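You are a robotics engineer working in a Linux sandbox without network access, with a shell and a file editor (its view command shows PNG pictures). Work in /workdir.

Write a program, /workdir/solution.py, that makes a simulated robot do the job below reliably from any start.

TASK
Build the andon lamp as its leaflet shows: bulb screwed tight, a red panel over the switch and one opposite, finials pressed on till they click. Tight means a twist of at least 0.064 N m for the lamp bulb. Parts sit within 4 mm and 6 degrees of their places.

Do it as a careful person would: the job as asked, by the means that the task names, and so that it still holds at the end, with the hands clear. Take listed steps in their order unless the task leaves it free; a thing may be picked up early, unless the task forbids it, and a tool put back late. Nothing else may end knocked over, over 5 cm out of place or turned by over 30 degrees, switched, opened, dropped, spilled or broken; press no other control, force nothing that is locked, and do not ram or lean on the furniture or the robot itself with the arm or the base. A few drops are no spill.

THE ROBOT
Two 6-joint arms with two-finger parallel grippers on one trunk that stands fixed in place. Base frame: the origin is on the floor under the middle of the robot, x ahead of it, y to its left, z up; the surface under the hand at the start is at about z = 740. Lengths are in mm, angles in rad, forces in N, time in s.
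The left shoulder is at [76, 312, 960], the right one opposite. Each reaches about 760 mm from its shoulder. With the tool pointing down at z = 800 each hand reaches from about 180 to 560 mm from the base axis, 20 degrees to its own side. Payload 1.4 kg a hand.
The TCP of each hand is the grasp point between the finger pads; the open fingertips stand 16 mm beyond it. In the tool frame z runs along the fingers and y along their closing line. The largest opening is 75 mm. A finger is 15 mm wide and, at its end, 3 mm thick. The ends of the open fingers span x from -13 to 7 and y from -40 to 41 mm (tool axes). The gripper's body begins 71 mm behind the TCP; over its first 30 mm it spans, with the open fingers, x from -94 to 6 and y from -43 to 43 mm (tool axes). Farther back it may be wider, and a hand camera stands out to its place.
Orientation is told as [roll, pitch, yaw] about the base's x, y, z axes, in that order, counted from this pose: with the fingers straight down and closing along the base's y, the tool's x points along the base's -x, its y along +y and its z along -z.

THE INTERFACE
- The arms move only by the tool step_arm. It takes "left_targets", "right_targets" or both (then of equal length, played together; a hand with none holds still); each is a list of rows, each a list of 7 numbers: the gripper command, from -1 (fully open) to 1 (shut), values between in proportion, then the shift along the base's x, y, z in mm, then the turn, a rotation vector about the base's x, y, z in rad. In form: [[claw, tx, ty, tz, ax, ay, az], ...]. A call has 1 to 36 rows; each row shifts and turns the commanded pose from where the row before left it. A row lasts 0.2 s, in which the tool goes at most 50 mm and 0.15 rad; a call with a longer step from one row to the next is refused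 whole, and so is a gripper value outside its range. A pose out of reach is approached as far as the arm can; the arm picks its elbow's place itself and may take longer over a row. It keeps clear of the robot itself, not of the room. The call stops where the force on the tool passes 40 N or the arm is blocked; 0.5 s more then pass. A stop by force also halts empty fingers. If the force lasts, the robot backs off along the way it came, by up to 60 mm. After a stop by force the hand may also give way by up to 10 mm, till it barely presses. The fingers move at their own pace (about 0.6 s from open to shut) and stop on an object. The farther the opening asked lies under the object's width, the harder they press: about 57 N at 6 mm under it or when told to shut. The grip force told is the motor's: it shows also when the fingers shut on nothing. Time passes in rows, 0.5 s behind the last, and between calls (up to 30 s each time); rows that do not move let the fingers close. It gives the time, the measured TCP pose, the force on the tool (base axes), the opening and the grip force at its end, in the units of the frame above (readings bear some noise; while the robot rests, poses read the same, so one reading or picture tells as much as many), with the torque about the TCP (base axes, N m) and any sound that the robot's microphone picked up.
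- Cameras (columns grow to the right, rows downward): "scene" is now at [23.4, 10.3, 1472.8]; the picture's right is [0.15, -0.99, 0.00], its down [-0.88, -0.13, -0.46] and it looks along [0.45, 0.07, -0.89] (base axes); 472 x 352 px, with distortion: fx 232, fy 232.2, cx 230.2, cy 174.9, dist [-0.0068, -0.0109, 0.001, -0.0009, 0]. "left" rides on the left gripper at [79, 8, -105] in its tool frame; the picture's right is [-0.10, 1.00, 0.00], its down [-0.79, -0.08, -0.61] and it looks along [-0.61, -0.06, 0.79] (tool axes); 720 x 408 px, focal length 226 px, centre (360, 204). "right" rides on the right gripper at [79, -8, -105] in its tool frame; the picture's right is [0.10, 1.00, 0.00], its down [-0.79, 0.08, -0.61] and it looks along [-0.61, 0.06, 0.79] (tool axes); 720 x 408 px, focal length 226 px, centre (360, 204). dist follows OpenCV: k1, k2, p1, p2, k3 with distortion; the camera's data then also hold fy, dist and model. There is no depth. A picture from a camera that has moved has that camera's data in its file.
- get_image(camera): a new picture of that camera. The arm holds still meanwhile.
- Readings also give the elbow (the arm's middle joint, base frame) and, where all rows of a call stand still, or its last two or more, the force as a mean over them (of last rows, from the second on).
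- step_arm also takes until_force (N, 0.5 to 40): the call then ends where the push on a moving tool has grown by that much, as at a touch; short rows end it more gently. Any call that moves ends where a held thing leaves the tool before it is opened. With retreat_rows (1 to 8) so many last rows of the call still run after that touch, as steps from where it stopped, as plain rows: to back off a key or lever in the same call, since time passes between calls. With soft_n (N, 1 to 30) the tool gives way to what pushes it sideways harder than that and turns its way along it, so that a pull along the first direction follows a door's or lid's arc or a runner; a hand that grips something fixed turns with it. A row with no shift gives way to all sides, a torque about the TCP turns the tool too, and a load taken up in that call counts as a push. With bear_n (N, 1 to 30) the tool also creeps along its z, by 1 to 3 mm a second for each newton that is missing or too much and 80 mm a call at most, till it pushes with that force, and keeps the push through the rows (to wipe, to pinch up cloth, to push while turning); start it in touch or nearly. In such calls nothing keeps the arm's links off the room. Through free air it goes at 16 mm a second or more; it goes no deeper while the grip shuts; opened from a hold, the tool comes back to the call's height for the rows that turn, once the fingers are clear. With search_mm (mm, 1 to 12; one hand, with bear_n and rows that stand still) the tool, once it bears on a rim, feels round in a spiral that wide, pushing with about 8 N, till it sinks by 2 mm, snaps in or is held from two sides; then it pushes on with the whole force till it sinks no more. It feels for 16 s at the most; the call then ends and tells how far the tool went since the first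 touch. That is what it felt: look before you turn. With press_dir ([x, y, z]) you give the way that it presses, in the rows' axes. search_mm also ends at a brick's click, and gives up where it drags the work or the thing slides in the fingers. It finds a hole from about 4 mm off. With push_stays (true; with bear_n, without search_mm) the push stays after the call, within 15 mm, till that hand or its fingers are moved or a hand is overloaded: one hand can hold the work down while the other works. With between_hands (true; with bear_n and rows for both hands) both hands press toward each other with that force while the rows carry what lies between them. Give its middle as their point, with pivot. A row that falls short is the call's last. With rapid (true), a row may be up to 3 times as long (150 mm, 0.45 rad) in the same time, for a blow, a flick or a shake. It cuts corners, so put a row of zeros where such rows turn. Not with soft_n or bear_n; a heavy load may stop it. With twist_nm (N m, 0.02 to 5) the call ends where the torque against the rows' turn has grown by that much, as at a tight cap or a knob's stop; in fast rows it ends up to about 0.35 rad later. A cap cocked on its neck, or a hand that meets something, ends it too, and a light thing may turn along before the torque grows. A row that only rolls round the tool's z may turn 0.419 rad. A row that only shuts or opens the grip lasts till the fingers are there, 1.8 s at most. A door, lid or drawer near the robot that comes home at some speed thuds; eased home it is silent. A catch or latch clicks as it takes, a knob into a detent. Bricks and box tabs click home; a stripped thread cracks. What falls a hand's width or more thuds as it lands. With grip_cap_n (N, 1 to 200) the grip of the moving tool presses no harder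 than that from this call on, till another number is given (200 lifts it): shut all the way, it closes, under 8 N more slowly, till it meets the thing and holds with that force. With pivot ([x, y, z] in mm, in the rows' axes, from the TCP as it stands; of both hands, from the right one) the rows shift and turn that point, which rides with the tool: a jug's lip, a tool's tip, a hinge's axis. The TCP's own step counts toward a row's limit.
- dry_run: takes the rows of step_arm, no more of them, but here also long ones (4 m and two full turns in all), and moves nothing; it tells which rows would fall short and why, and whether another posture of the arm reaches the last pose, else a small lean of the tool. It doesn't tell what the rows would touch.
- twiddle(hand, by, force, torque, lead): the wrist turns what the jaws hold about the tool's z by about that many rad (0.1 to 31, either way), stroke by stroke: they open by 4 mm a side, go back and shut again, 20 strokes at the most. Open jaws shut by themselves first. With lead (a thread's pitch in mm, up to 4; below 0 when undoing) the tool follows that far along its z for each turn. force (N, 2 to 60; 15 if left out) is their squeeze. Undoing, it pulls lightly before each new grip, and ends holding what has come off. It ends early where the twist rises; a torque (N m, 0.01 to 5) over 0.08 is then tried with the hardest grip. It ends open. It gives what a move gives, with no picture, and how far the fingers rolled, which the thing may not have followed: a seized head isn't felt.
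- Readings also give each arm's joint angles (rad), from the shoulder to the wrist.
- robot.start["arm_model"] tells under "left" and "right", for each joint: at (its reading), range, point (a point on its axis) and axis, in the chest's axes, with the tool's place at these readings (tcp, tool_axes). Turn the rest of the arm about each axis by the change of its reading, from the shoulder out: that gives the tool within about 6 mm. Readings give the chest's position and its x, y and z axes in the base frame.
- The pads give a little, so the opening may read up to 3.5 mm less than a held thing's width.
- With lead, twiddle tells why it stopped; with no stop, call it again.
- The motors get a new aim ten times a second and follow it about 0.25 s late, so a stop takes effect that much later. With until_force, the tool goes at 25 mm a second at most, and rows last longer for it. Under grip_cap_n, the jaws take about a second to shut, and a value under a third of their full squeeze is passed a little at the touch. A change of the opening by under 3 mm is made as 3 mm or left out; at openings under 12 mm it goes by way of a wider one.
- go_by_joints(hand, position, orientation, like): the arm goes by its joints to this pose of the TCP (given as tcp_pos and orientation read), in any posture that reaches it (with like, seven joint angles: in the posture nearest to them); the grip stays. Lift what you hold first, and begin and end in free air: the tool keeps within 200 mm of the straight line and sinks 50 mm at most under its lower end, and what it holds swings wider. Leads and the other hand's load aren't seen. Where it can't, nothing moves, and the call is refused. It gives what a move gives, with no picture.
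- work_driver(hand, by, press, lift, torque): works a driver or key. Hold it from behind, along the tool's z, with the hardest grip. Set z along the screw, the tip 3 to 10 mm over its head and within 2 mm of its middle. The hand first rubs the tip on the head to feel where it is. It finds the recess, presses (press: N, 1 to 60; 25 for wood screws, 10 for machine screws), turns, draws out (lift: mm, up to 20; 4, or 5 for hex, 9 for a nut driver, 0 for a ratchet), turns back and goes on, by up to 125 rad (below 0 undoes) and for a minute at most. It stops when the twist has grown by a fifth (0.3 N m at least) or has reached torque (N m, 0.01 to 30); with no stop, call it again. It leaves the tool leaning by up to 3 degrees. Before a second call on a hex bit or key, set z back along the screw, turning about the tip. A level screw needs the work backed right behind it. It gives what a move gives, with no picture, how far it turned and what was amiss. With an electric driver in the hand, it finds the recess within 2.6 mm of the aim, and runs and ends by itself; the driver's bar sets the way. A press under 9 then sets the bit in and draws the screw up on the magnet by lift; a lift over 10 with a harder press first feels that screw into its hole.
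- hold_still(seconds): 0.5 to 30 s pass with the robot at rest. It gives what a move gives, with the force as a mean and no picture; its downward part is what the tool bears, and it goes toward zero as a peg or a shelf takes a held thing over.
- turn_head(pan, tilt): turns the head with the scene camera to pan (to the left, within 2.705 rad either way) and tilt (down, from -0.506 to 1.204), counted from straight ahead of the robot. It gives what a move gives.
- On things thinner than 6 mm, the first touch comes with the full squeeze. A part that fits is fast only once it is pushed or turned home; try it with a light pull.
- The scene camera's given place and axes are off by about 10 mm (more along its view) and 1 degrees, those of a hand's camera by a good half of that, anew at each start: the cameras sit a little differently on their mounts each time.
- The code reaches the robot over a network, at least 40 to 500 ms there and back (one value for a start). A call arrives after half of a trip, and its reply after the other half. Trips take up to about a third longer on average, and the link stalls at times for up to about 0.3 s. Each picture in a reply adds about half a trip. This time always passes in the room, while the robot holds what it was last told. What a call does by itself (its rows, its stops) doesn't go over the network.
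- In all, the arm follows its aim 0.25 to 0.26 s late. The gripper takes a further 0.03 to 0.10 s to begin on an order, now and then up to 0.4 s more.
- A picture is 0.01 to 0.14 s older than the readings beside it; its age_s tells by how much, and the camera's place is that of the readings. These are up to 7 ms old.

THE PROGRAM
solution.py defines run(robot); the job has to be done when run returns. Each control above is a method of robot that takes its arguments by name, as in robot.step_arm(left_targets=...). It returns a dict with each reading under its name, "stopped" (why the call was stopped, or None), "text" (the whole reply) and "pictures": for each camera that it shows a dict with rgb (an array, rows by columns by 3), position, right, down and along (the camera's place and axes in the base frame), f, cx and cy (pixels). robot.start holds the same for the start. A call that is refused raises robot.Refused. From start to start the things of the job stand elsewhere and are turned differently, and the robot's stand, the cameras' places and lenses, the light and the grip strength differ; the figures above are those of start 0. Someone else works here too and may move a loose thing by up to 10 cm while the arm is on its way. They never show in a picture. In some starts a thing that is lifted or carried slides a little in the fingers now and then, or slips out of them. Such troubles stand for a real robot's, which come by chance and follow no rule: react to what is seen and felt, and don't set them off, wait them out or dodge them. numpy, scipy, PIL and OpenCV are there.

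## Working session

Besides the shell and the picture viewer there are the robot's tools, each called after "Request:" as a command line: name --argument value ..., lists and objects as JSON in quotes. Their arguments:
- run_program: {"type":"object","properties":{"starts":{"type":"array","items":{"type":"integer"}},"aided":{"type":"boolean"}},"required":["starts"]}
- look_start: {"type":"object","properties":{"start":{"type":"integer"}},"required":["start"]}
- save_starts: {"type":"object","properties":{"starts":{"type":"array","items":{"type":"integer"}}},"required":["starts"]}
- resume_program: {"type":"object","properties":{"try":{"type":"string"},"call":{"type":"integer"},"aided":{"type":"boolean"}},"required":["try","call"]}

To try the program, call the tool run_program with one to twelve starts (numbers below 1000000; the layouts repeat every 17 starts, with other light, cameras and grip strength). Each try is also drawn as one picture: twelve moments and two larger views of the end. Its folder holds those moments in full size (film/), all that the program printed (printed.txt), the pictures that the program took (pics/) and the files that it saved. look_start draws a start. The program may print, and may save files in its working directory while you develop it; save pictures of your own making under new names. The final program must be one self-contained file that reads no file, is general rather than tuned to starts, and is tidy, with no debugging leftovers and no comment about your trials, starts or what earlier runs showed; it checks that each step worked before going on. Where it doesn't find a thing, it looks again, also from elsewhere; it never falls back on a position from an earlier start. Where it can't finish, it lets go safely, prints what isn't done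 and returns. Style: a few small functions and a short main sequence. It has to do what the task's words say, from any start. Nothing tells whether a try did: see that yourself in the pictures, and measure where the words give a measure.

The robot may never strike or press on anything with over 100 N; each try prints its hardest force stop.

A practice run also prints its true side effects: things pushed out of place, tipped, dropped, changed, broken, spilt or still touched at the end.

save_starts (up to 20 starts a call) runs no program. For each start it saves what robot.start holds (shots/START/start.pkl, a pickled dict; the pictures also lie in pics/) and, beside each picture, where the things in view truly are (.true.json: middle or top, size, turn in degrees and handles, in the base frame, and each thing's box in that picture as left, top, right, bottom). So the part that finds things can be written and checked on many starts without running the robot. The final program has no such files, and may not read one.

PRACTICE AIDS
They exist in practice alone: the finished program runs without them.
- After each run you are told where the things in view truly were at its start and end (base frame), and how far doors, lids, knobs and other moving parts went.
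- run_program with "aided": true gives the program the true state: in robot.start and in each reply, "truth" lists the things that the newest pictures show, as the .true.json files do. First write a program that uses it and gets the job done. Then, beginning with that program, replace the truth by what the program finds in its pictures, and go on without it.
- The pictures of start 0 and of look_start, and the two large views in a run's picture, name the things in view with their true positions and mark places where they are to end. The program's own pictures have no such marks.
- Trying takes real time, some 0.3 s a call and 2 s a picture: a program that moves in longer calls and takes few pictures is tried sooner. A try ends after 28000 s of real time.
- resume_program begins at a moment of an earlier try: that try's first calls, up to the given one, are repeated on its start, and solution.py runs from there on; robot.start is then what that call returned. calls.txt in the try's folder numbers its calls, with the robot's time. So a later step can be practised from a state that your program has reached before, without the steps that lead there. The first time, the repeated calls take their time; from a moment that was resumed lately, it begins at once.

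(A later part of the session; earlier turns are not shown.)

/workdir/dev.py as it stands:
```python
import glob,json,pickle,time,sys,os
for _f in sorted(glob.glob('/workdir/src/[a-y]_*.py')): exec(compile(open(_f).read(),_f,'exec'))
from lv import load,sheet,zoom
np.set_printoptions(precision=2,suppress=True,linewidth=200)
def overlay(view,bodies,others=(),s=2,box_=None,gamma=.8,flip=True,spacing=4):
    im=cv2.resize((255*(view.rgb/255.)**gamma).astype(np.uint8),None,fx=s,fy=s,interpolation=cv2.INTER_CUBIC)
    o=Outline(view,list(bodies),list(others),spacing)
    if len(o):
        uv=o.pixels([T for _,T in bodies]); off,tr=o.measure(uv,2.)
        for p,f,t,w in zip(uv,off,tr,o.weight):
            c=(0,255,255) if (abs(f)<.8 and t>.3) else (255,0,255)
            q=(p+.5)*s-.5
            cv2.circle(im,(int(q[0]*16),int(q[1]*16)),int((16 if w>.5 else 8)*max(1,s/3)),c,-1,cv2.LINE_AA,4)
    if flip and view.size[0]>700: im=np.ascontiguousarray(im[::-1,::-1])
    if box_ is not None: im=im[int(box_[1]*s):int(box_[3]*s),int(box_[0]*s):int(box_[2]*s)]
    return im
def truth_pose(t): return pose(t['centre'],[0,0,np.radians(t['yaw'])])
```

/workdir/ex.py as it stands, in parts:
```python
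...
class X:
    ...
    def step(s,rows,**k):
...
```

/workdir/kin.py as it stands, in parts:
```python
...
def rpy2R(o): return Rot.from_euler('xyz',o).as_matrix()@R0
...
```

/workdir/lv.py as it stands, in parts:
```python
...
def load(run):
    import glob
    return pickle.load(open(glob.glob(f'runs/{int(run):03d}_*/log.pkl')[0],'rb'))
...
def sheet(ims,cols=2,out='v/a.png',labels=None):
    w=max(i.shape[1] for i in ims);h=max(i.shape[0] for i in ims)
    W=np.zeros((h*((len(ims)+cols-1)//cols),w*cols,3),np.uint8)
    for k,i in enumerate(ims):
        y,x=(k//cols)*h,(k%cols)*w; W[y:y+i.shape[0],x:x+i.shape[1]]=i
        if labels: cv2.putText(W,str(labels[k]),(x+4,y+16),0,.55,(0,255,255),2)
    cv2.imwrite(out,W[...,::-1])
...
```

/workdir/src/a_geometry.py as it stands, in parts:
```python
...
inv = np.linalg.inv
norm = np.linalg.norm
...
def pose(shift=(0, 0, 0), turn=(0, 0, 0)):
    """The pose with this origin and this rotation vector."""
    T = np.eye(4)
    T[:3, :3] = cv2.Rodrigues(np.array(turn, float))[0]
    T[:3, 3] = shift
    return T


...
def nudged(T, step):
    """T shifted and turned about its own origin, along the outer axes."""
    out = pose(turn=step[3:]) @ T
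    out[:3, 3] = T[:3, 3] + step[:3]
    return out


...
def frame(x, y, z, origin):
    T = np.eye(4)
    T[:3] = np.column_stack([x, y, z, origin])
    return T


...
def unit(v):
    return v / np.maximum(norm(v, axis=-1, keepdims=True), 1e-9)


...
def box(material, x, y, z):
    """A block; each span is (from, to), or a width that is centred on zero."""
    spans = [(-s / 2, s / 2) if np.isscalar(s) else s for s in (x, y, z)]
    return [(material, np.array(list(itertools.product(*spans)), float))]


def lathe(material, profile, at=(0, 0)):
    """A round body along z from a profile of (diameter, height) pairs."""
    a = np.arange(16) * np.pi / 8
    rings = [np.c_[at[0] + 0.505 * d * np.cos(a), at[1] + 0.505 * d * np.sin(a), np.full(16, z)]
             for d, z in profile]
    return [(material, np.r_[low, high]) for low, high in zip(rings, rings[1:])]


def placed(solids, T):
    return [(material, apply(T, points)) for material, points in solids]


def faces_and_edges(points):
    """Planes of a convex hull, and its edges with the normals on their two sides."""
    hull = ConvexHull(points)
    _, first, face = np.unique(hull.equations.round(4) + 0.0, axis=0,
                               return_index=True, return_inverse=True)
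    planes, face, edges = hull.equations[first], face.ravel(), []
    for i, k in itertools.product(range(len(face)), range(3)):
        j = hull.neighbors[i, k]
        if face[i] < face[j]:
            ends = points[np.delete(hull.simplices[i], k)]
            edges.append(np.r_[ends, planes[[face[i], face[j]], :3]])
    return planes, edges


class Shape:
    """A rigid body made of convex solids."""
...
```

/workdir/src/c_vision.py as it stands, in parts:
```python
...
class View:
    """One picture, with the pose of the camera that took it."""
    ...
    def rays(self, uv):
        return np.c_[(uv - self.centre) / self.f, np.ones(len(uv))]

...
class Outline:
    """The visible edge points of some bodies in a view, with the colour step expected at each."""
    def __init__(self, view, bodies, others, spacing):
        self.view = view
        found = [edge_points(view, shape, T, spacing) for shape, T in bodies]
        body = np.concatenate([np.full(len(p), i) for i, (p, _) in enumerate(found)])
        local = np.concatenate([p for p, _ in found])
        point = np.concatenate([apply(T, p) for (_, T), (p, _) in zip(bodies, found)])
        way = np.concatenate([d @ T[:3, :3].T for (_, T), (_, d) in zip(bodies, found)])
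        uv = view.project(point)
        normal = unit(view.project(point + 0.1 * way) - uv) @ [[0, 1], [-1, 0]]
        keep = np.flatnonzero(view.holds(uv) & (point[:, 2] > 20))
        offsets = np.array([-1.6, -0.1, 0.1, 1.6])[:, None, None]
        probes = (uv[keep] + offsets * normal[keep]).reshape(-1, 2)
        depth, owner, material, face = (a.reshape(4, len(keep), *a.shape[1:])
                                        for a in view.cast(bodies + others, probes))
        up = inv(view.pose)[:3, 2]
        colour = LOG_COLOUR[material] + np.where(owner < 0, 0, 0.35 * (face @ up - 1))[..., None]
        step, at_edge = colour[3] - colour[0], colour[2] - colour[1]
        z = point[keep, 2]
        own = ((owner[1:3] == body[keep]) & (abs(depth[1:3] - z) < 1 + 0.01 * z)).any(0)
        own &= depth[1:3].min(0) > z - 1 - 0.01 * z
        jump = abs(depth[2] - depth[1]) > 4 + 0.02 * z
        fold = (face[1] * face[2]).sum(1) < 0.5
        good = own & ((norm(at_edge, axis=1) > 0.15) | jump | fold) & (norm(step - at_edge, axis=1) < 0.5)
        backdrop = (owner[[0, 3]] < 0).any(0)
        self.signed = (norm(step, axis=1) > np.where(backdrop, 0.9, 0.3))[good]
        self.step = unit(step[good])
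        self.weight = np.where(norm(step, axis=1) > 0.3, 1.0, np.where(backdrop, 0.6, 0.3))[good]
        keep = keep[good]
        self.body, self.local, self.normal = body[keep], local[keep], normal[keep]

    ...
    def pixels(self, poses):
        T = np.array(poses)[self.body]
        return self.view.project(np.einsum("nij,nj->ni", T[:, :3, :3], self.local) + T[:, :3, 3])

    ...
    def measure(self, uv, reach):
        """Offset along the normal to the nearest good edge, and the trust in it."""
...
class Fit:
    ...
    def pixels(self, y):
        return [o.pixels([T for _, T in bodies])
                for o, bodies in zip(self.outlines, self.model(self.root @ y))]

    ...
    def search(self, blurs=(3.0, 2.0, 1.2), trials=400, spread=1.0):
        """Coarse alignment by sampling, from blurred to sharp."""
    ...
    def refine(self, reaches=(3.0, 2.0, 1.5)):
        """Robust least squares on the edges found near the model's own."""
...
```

View /workdir/v/a.png

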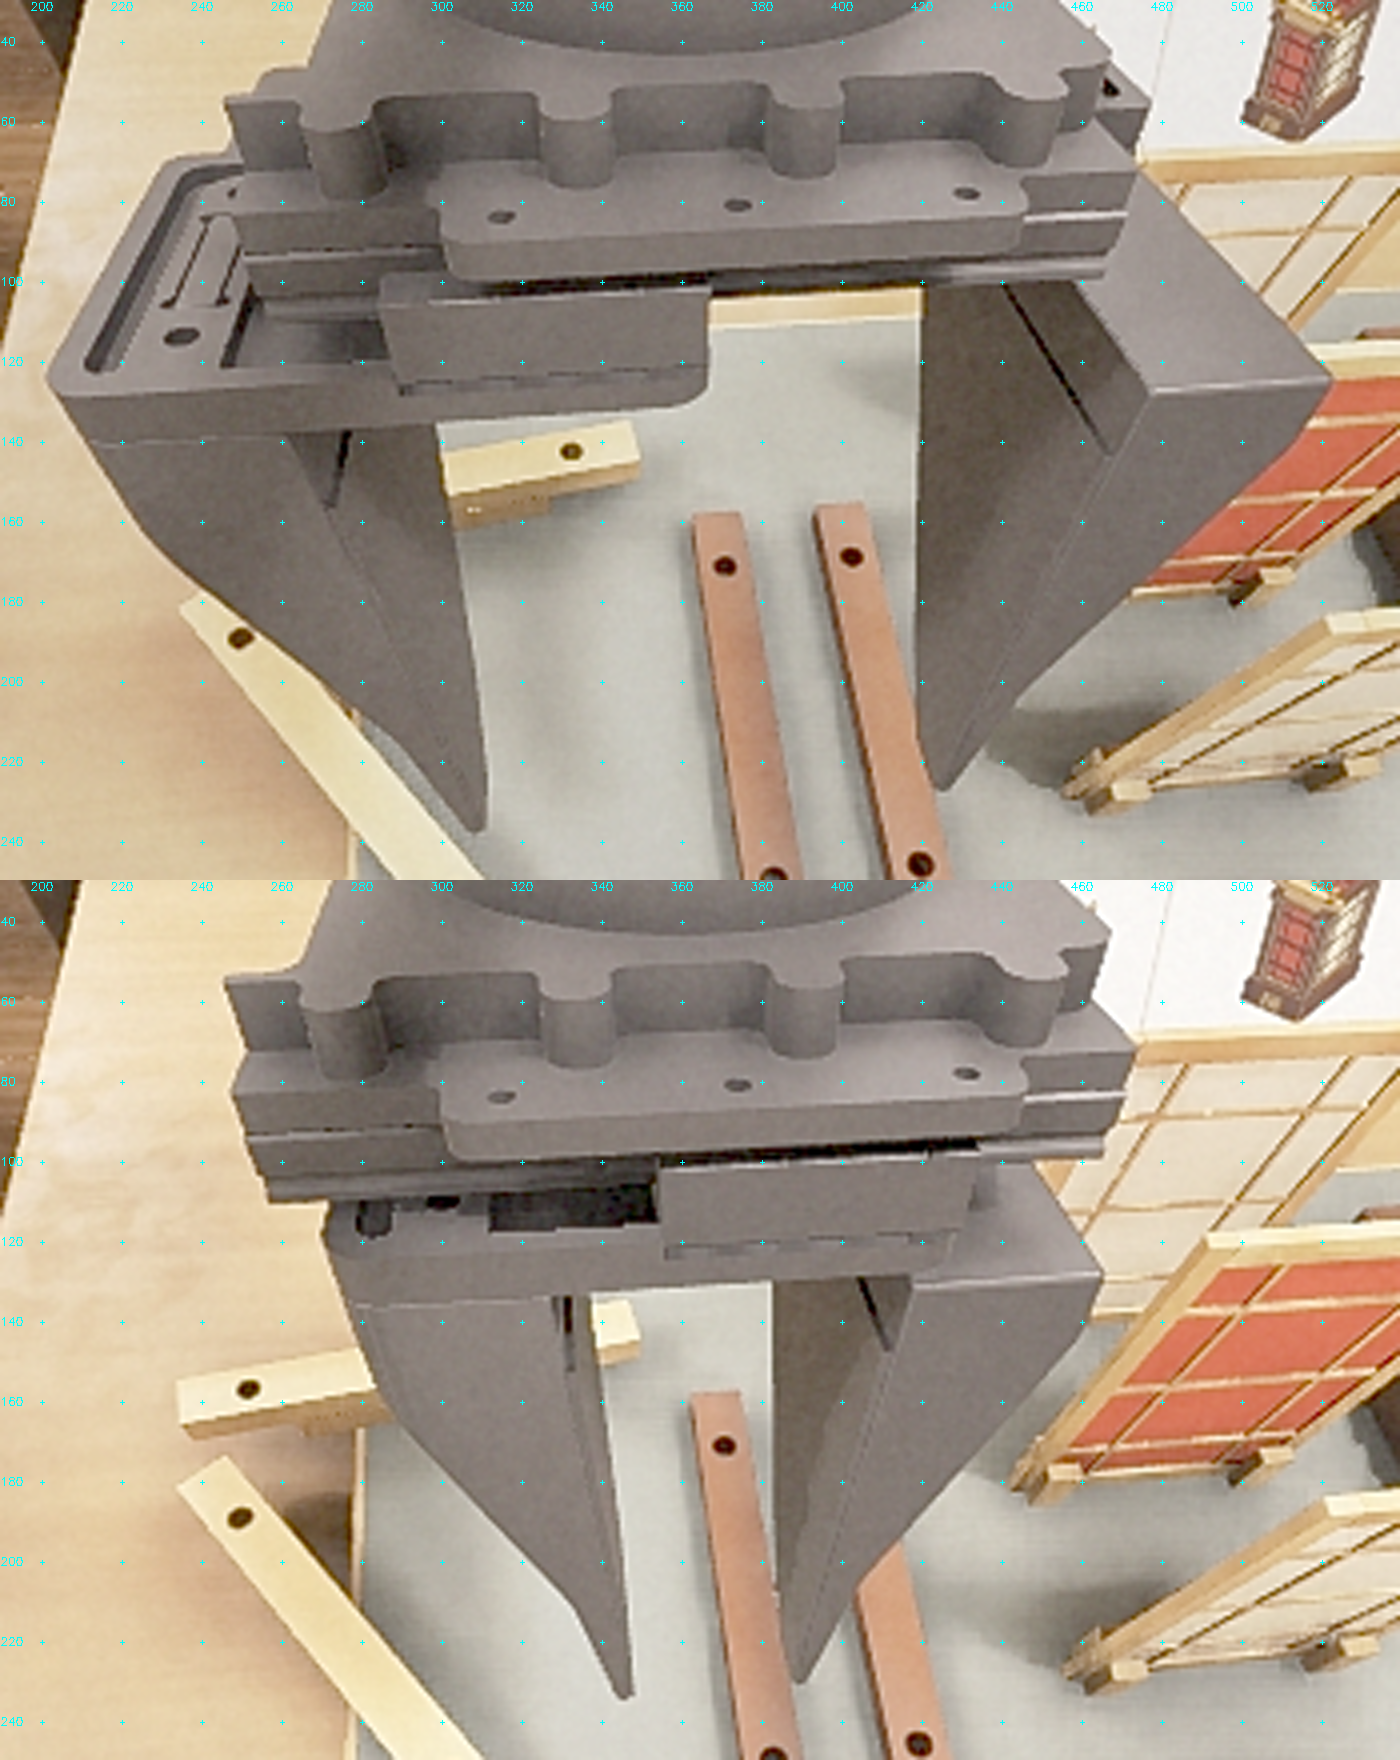

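```bash
cd /workdir; cat > t2.py <<'E'
from dev import *
import kin
L=load(5); p=L[0]; v=View(p)
T=np.eye(4); T[:3,:3]=kin.rpy2R(p['st']['left_orientation']); T[:3,3]=p['st']['left_tcp_pos']
C=inv(T)@v.told; print(C.round(4).tolist())
p2=L[4];T2=np.eye(4); T2[:3,:3]=kin.rpy2R(p2['st']['right_orientation']); T2[:3,3]=p2['st']['right_tcp_pos'];print((inv(T2)@View(p2).told).round(4).tolist())
def ray(x,y):
    u=719-(190+x/4-.5); w=407-(30+(y%880)/4-.5); return C[:3,:3]@v.rays(np.array([[u,w]]))[0]
def tri(a,b,s):
    A=np.c_[ray(*a),-ray(*b)]; t=np.linalg.lstsq(A,np.array([0,s*(75.1-25.9)/2,0]),rcond=None)[0]
    P=C[:3,3]+t[0]*ray(*a); return P-[0,s*75.1/2,0],A@t-[0,s*24.6,0]
for n,a,b,s in [('Rtip',(943,791),(802,1685),-1),('RA',(1152,390),(912,1288),-1),('RB',(1332,378),(1103,1276),-1),('Rbend',(1017,700),(857,1590),-1),('Rnotch',(1112,455),(893,1352),-1),('Rshoulder',(1292,440),(1090,1330),-1),
  ('Ltip',(476,832),(626,1700),1),('Lcorner',(47,378),(323,1240),1),('Lline',(92,443),(360,1307),1),('Lbend',(397,738),(577,1610),1),('Lsh',(150,538),(385,1400),1),('car1',(382,307),(661,1170),1),('car2',(710,288),(978,1153),1),('car3',(402,393),(668,1257),1),('car4',(700,400),(950,1270),1)]:
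    print(n,*tri(a,b,s))
for n,a,x in [('innerR_top',(922,287),None),('innerR_low',(916,690),None),('innerL_top',(437,424),None),('innerL_low',(488,780),None)]:
    s=-1 if 'R' in n else 1; d=ray(*a); print(n,C[:3,3]+d*(s*37.55-C[1,3])/d[1])
for n,a,x in [('rail L',(232,210),-8),('rail R',(1136,172),-8),('railLlow',(270,320),-10),('railRlow',(1105,277),-10),('plateL',(226,97),-8),('plateR',(1112,52),-12),('far carriage',(170,160),-70)]:
    d=ray(*a); print(n,[(C[:3,3]+d*(xx-C[0,3])/d[0]).round() for xx in (x+8,x,x-8)])
E
python3 t2.py
```

```text
[[-0.0965, -0.7874, -0.6089, 78.9377], [0.9953, -0.0755, -0.0601, 7.1244], [0.0014, -0.6119, 0.791, -104.5138], [0.0, 0.0, 0.0, 1.0]]
[[0.0985, -0.7871, -0.6089, 79.2415], [0.9951, 0.0784, 0.0596, -8.9586], [0.0008, -0.6118, 0.791, -104.3215], [0.0, 0.0, 0.0, 1.0]]
Rtip [ 1.36 -8.46 28.58] [-0.32  0.01 -0.19]
RA [  3.93 -10.3  -51.43] [-0.24  0.01 -0.33]
RB [  2.08 -30.99 -50.33] [-0.28  0.01 -0.39]
Rbend [  0.87 -14.29   4.23] [0.3  0.01 0.22]
Rnotch [  1.87 -10.7  -41.9 ] [-0.24  0.01 -0.29]
Rshoulder [ -2.82 -35.78 -38.67] [0.17 0.   0.21]
Ltip [ 2.91 -4.39 26.55] [-0.08 -0.   -0.05]
Lcorner [  0.76  19.55 -57.16] [ 0.16 -0.    0.26]
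Lline [  3.64  17.3  -52.07] [ 0.04 -0.    0.06]
Lbend [ 4.11  1.18 -2.69] [-0.66 -0.03 -0.48]
Lsh [  1.86  18.48 -38.73] [ 0.21 -0.    0.26]
car1 [  1.1  -11.74 -62.48] [ 0.13 -0.    0.24]
car2 [  1.01 -40.74 -62.7 ] [ 0.08 -0.    0.14]
car3 [  3.72 -12.06 -55.58] [ 0.07 -0.    0.11]
car4 [  3.74 -39.71 -53.08] [-0.21 -0.01 -0.31]
innerR_top [-37.5  -37.55 -40.72]
innerR_low [ -3.29 -37.55   5.31]
innerL_top [-64.88  37.55  -4.22]
innerL_low [-28.22  37.55  58.85]
rail L [array([  0.,  36., -71.]), array([ -8.,  39., -67.]), array([-16.,  42., -64.])]
rail R [array([  0., -40., -71.]), array([ -8., -45., -67.]), array([-16., -49., -64.])]
railLlow [array([ -2.,  37., -60.]), array([-10.,  40., -56.]), array([-18.,  43., -51.])]
railRlow [array([ -2., -42., -60.]), array([-10., -47., -56.]), array([-18., -52., -52.])]
plateL [array([  0.,  33., -79.]), array([ -8.,  36., -76.]), array([-16.,  38., -73.])]
plateR [array([ -4., -36., -78.]), array([-12., -41., -76.]), array([-20., -45., -73.])]
far carriage [array([-62.,  64., -51.]), array([-70.,  67., -48.]), array([-78.,  70., -45.])]
```

```bash
cd /workdir; python3 - <<'E'
import re
s=open('src/a_geometry.py').read()
s=s.replace("""            ends = points[np.delete(hull.simplices[i], k)]
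            edges.append(np.r_[ends, planes[[face[i], face[j]], :3]])
""","""            a, b = points[np.delete(hull.simplices[i], k)]
            stops = np.linspace(a, b, int(norm(b - a) // 50) + 2)
            edges += [[*ends, *planes[[face[i], face[j]], :3]] for ends in zip(stops, stops[1:])]
""")
open('src/a_geometry.py','w').write(s)
E
cat > bundle.py <<'E'
from dev import *
def assoc(solids,local):
    V=np.concatenate([p for _,p in solids]); I=[];o=0
    for _,p in solids:
        h=ConvexHull(p); I+=[(o+s[a],o+s[b]) for s in h.simplices for a,b in((0,1),(1,2),(0,2))]; o+=len(p)
    I=np.unique(np.sort(I,1),axis=0); a=V[I[:,0]]; d=V[I[:,1]]-a
    t=np.clip(((local[:,None]-a)*d).sum(2)/np.maximum((d*d).sum(1),1e-9),0,1)
    k=norm(local[:,None]-a-t[...,None]*d,axis=2).argmin(1)
    return I[k,0],I[k,1],t[np.arange(len(k)),k]
def bundle(views,build,P,sig,scene,x,xsig,xidx,reaches=(4,3,2,2,1.5),others=None,spacing=4,verbose=True):
    """build(P)->{name:solids}; scene(i,x)->[(name,T in cam)]; xidx[i]= indices of x used by view i"""
    names=[k for k in P if sig.get(k,0)>0]; P0=dict(P); P=dict(P); x=x.copy(); n=len(names)
    for reach in reaches:
        S=build(P); Sh={k:Shape(s) for k,s in S.items()}; V={k:np.concatenate([p for _,p in s]) for k,s in S.items()}
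        dV={k:[] for k in S}
        for nm in names:
            S2=build({**P,nm:P[nm]+.01})
            for k in S: dV[k].append((np.concatenate([p for _,p in S2[k]])-V[k])*100)
        Js=[];R=[];Wt=[]
        for i,v in enumerate(views):
            sc=scene(i,x); o=Outline(v,[(Sh[k],T) for k,T in sc],others(i,x) if others else [],spacing)
            if len(o)<3: continue
            Ts=[T for _,T in sc]; uv=o.pixels(Ts); off,tr=o.measure(uv,reach); J=np.zeros((len(o),n+len(x)))
            for j in xidx[i]:
                x2=x.copy(); x2[j]+=.01*xsig[j]; J[:,n+j]=((o.pixels([T for _,T in scene(i,x2)])-uv)*o.normal).sum(1)/(.01*xsig[j])
            if n:
              loc=o.local.copy(); G=np.zeros((len(o),3))
              for a in range(3): o.local=loc+.01*np.eye(3)[a]; G[:,a]=((o.pixels(Ts)-uv)*o.normal).sum(1)*100
              o.local=loc
              for b,(k,_) in enumerate(sc):
                m=o.body==b
                if not m.any(): continue
                D=np.array(dV[k])
                if not D.any(): continue
                a,c,t=assoc(S[k],loc[m]); J[m,:n]=np.einsum('pnk,nk->np',D[:,a]*(1-t)[:,None]+D[:,c]*t[:,None],G[m])
            Js.append(J);R.append(off);Wt.append(tr*o.weight)
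        J=np.concatenate(Js);R=np.concatenate(R);Wt=np.concatenate(Wt)
        s=np.r_[[sig[k] for k in names],xsig]; cur=np.r_[[P[k]-P0[k] for k in names],x]; step=np.zeros(len(s))
        for sc_ in reach*np.array([.8,.5,.4,.3]):
            w=Wt/(1+((R-J@step)/sc_)**2)**2/.7**2; H=np.diag(1/s**2)+J.T@(w[:,None]*J); step=np.linalg.solve(H,J.T@(w*R)-cur/s**2)
        for k,d in zip(names,step): P[k]+=d
        x+=step[n:]; r=R-J@step
        if verbose: print('reach',reach,'n',len(R),'inl %.2f'%((Wt*(abs(r)<.8)).sum()/Wt.sum()),'med %.2f'%np.median(abs(r[Wt>.3])))
    sd=np.sqrt(np.diag(inv(H)))
    if verbose: print(' '.join('%s=%.2f(%.2f)'%(k,P[k],e) for k,e in zip(names,sd)))
    return P,x
E
cat > t3.py <<'E'
from bundle import *
P=dict(tz=16,tfx=4,tfy=2.5,tbx=-6,tby=2.5,ty0=0, bz=-10,bfx=4,bfy=7.7,bbx=-20,bby=7, sz=-50,sx=3,sy=26, az=-63,ax=5,ay=3.9,ox=4,oy=25,kx=-60,ky=25,ix=-60,fx=0,
  cz0=-69,cx1=4.5,cy0=-33,cy1=25.5,cxb=-62, sl0=-74,slx=3,sly=-34, rz0=-80,rz1=-68,rx=-3,ry=44,pz=-88,px=-8,py=42)
sig={k:3 for k in P}; sig.update(tz=0,ty0=0)
def build(P):
    globals().update(P)
    mid=[(bfx,0,bz),(bfx,bfy,bz),(bbx,bby,bz),(bbx,0,bz)]
    tip=[(tfx,ty0,tz),(tfx,tfy,tz),(tbx,tby,tz),(tbx,ty0,tz)]
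    top=[(ax,ay,az),(ox,oy,az),(kx,ky,az),(ix,0,az),(fx,0,az),(sx,sy,sz)]
    f=[('black',np.array(mid+tip,float)),('black',np.array(mid+top,float))]
    car=box('black',(cxb,cx1),(0,cy1),(cz0,az))+box('black',(-12,cx1),(cy0,0),(cz0,az))+box('black',(-14,slx),(sly,-5),(sl0,cz0))
    body=box('black',(-85,rx),2*ry,(rz0,rz1))+box('black',(-80,px),2*py,(pz,rz0))
    M=np.diag([1,-1,1,1.])
    return dict(leftA=f+car,leftB=placed(f,M),rightA=placed(f+car,M),rightB=f,body=body)
MOTOR=Shape(placed(lathe('black',[(62,-150),(62,-88)]),pose([-44,0,0])))
def mount(s): return frame([-.098*s,.995,0]/norm([.098,.995]),np.cross(unit(np.array([-.609,-.06*s,.791])),unit(np.array([-.098*s,.995,0]))),unit(np.array([-.609,-.06*s,.791])),[79,8*s,-104.5])
views=[];info=[]
for s in range(17):
    st=pickle.load(open(f'shots/{s}/start.pkl','rb'))
    for k,h in enumerate(('left','right')): views.append(View(st['pictures'][h])); info.append((h,st[h+'_grip_width'],2*s+k))
for p in load(5)[:8]: views.append(View(p)); info.append((p['cam'],p['st'][p['cam']+'_grip_width'],p['cam']=='right'))
def cam(i,x): return nudged(mount(1 if info[i][0]=='left' else -1),x[6*info[i][2]:][:6])
def scene(i,x):
    h,w,g=info[i]; s=1 if h=='left' else -1; C=inv(cam(i,x))
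    return [(h+'A',C@pose([0,s*w/2,0])),(h+'B',C@pose([0,-s*w/2,0])),('body',C)]
xs=np.tile([6,6,6,.012,.012,.012],34); x=np.zeros(204)
if __name__=='__main__':
  for rep in range(2):
    Sh={k:Shape(s) for k,s in build(P).items()}
    for i in range(34):
        def m(y):
            x2=x.copy(); x2[6*i:6*i+6]=y; return [[(Sh[k],T) for k,T in scene(i,x2)]]
        f=Fit([views[i]],m,[[(MOTOR,inv(cam(i,x)))]],xs[:6]).search((8.,5.,3.,2.)).refine((4.,3.)); x[6*i:6*i+6]=f.x
    P,x=bundle(views,build,P,sig,scene,x,xs,[range(6*g,6*g+6) for _,_,g in info],others=lambda i,x:[(MOTOR,inv(cam(i,x)))])
  A=x.reshape(-1,6)*[1,1,1,57,57,57]; print(A[::2].mean(0),A[1::2].mean(0),A.std(0),abs(A).max(0),A[:2])
  pickle.dump((P,x),open('grip.pkl','wb'))
  Sh={k:Shape(s) for k,s in build(P).items()}
  sheet([overlay(views[i],[(Sh[k],T) for k,T in scene(i,x)],[(MOTOR,inv(cam(i,x)))],2,(170,0,560,260),.6) for i in (0,11,12,36,37,41)],2)
E
time python3 t3.py
```

```text
reach 4 n 19667 inl 0.58 med 0.62
reach 3 n 21034 inl 0.73 med 0.35
reach 2 n 20987 inl 0.79 med 0.29
reach 2 n 20815 inl 0.80 med 0.29
reach 1.5 n 20466 inl 0.83 med 0.27
tfx=3.75(0.66) tfy=2.68(0.09) tbx=-8.15(0.68) tby=2.50(3.00) bz=-12.39(0.24) bfx=5.59(0.66) bfy=6.52(0.10) bbx=-28.63(0.68) bby=7.00(3.00) sz=-47.99(0.29) sx=5.81(0.67) sy=21.53(0.14) az=-61.26(0.13) ax=5.00(3.00) ay=3.90(3.00) ox=5.98(0.66) oy=23.81(0.12) kx=-59.99(3.00) ky=25.20(0.27) ix=-59.79(0.71) fx=6.50(0.66) cz0=-66.25(0.13) cx1=2.60(0.65) cy0=-34.41(0.10) cy1=24.52(0.10) cxb=-60.80(1.09) sl0=-72.96(0.17) slx=2.86(0.68) sly=-35.15(0.08) rz0=-78.00(0.13) rz1=-67.64(0.14) rx=1.94(0.66) ry=41.18(0.09) pz=-85.11(0.12) px=-8.37(0.67) py=41.92(0.09)
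reach 4 n 20321 inl 0.74 med 0.33
reach 3 n 21763 inl 0.75 med 0.34
reach 2 n 21798 inl 0.78 med 0.30
reach 2 n 21754 inl 0.78 med 0.30
reach 1.5 n 21738 inl 0.81 med 0.27
tfx=3.45(0.66) tfy=2.70(0.09) tbx=-8.48(0.68) tby=2.50(3.00) bz=-12.74(0.23) bfx=5.53(0.66) bfy=6.45(0.09) bbx=-29.04(0.67) bby=7.00(3.00) sz=-48.16(0.32) sx=5.91(0.67) sy=21.27(0.14) az=-62.17(0.13) ax=5.00(3.00) ay=3.90(3.00) ox=7.63(0.66) oy=22.62(0.11) kx=-60.01(3.00) ky=23.51(0.25) ix=-60.54(0.72) fx=7.85(0.66) cz0=-67.03(0.13) cx1=3.99(0.65) cy0=-35.02(0.05) cy1=23.43(0.09) cxb=-58.35(1.12) sl0=-72.96(3.00) slx=1.14(0.67) sly=-35.08(0.12) rz0=-78.59(0.13) rz1=-68.47(0.14) rx=3.48(0.66) ry=40.49(0.09) pz=-85.53(0.12) px=-6.63(0.67) py=41.21(0.09)
[-1.14  0.63  0.91 -0.02 -0.24  0.2 ] [-0.42 -1.79  0.89 -0.15 -0.37 -0.03] [5.23 3.65 5.62 0.46 0.47 0.56] [10.75 11.42 10.84  1.44  1.06  1.6 ] [[ -1.02   5.65 -10.63   0.11   0.87   0.5 ]
 [  2.64   0.08  -3.14   0.48   0.47   0.22]]
real	0m24.303s
user	0m26.541s
sys	0m1.721s
```

View /workdir/v/a.png

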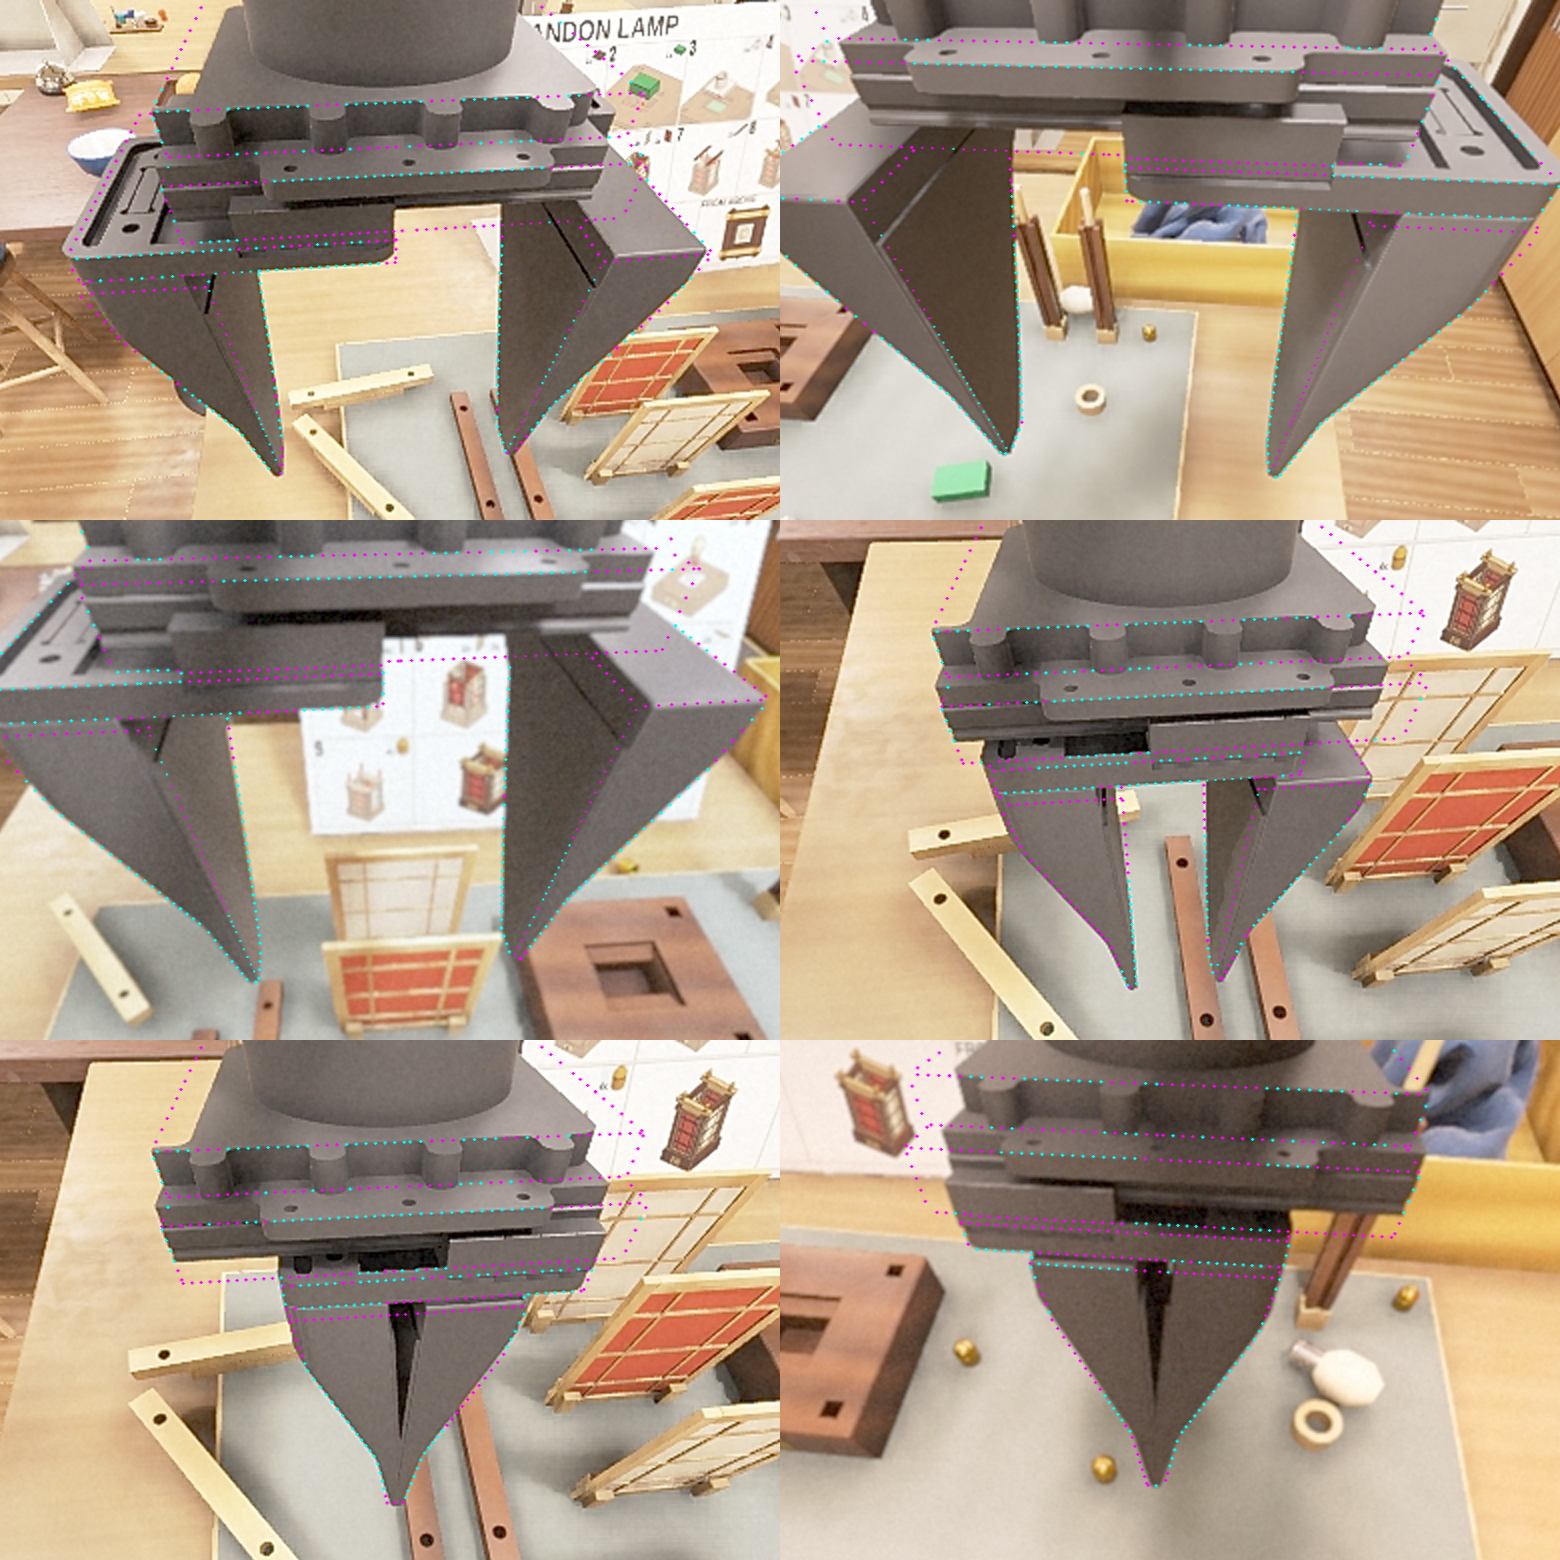

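```bash
cd /workdir; python3 - <<'E'
s=open('src/c_vision.py').read()
s=s.replace("""        backdrop = (owner""","""        good &= (material[[0, 3]] != MATERIAL["black"]).any(0)
        backdrop = (owner""")
open('src/c_vision.py','w').write(s)
s=open('t3.py').read()
a=s.index('P=dict');b=s.index('MOTOR=')
s=s[:a]+'''P=dict(tz=16,tfx=4,tfy=2.7,tbx=-8,tby=2.7,ty0=0,bz=-12.5,bfx=5,bfy=6.5,bbx=-28,biy=0,sz=-48,sx=5,sy=21.3,az=-62,ox=6,oy=23,kx=-60,ky=24,ix=-60,iy=1,
  cz0=-67.5,cx1=5,cy0=-35,cy1=23.5,cxb=-62,cxi=-12, rz0=-78.5,rz1=-73,rx=-3,ry0=-35,ry1=42,pz=-85.5,px=-8,py0=-37,py1=42,qx=-45,qy0=-38,qy1=38,rxb=-22)
sig={k:2.5 for k in P}; sig.update(tz=0,ty0=0,tby=0,cxi=0,rxb=0)
def build(P):
    globals().update(P)
    mid=[(bfx,0,bz),(bfx,bfy,bz),(bbx,bfy,bz),(bbx,biy,bz)]
    tip=[(tfx,ty0,tz),(tfx,tfy,tz),(tbx,tfy,tz),(tbx,ty0,tz)]
    top=[(ox,4,az),(ox,oy,az),(kx,ky,az),(ix,iy,az),(sx,sy,sz)]
    f=[('black',np.array(mid+tip,float)),('black',np.array(mid+top,float))]
    car=box('black',(cxb,cx1),(4,cy1),(cz0,az))+box('black',(cxi,cx1),(cy0,4),(cz0,az))+box('black',(cxi,cx1-2),(cy0,-5),(-74,cz0))
    body=box('black',(rxb,rx),(ry0,ry1),(rz0,rz1))+[('black',np.array([(x,y,z) for z in (pz,rz0) for x,y in ((px,py0),(px,py1),(qx,qy0),(qx,qy1),(-80,-36),(-80,36))]))]
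    M=np.diag([1,-1,1,1.])
    return dict(leftA=f+car,leftB=placed(f,M),rightA=placed(f+car,M),rightB=f,leftbody=body,rightbody=placed(body,M))
'''+s[b:].replace("('body',C)","(h+'body',C)").replace("(0,11,12,36,37,41)],2)","(0,11,36,41)],2)").replace("range(2):","range(3):").replace("[(62,-150),(62,-88)]","[(62,-150),(62,-85)]")
open('t3.py','w').write(s)
E
python3 t3.py | tail -5
```

```text
reach 2 n 8615 inl 0.89 med 0.19
reach 1.5 n 8584 inl 0.90 med 0.18
tfx=5.75(0.62) tfy=2.71(0.08) tbx=-6.37(0.64) bz=-9.96(0.26) bfx=5.43(0.63) bfy=7.74(0.13) bbx=-28.45(0.69) biy=0.72(0.08) sz=-46.87(0.28) sx=5.45(0.63) sy=23.32(0.15) az=-62.13(0.13) ox=9.03(0.62) oy=22.69(0.13) kx=-60.00(1.41) ky=23.21(0.22) ix=-78.17(1.26) iy=4.82(0.29) cz0=-66.71(0.13) cx1=5.62(0.61) cy0=-34.79(0.06) cy1=23.81(0.11) cxb=-62.40(2.50) rz0=-78.54(0.17) rz1=-70.76(0.16) rx=-1.73(0.65) ry0=-37.01(0.18) ry1=43.57(0.14) pz=-84.02(0.15) px=-8.04(0.69) py0=-38.07(0.23) py1=42.72(0.17) qx=-45.98(2.28) qy0=-38.25(0.23) qy1=38.00(2.50)
[ 0.23  0.94  1.95  0.14 -0.11  0.17] [ 0.85 -2.3   0.85 -0.25  0.04 -0.08] [5.76 3.98 6.97 0.45 0.32 0.31] [12.86 12.25 19.84  1.03  0.75  0.59] [[  2.38   5.42 -10.51  -0.05   0.21   0.33]
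 [  4.59  -0.27  -3.5    0.43   0.64   0.15]]
```

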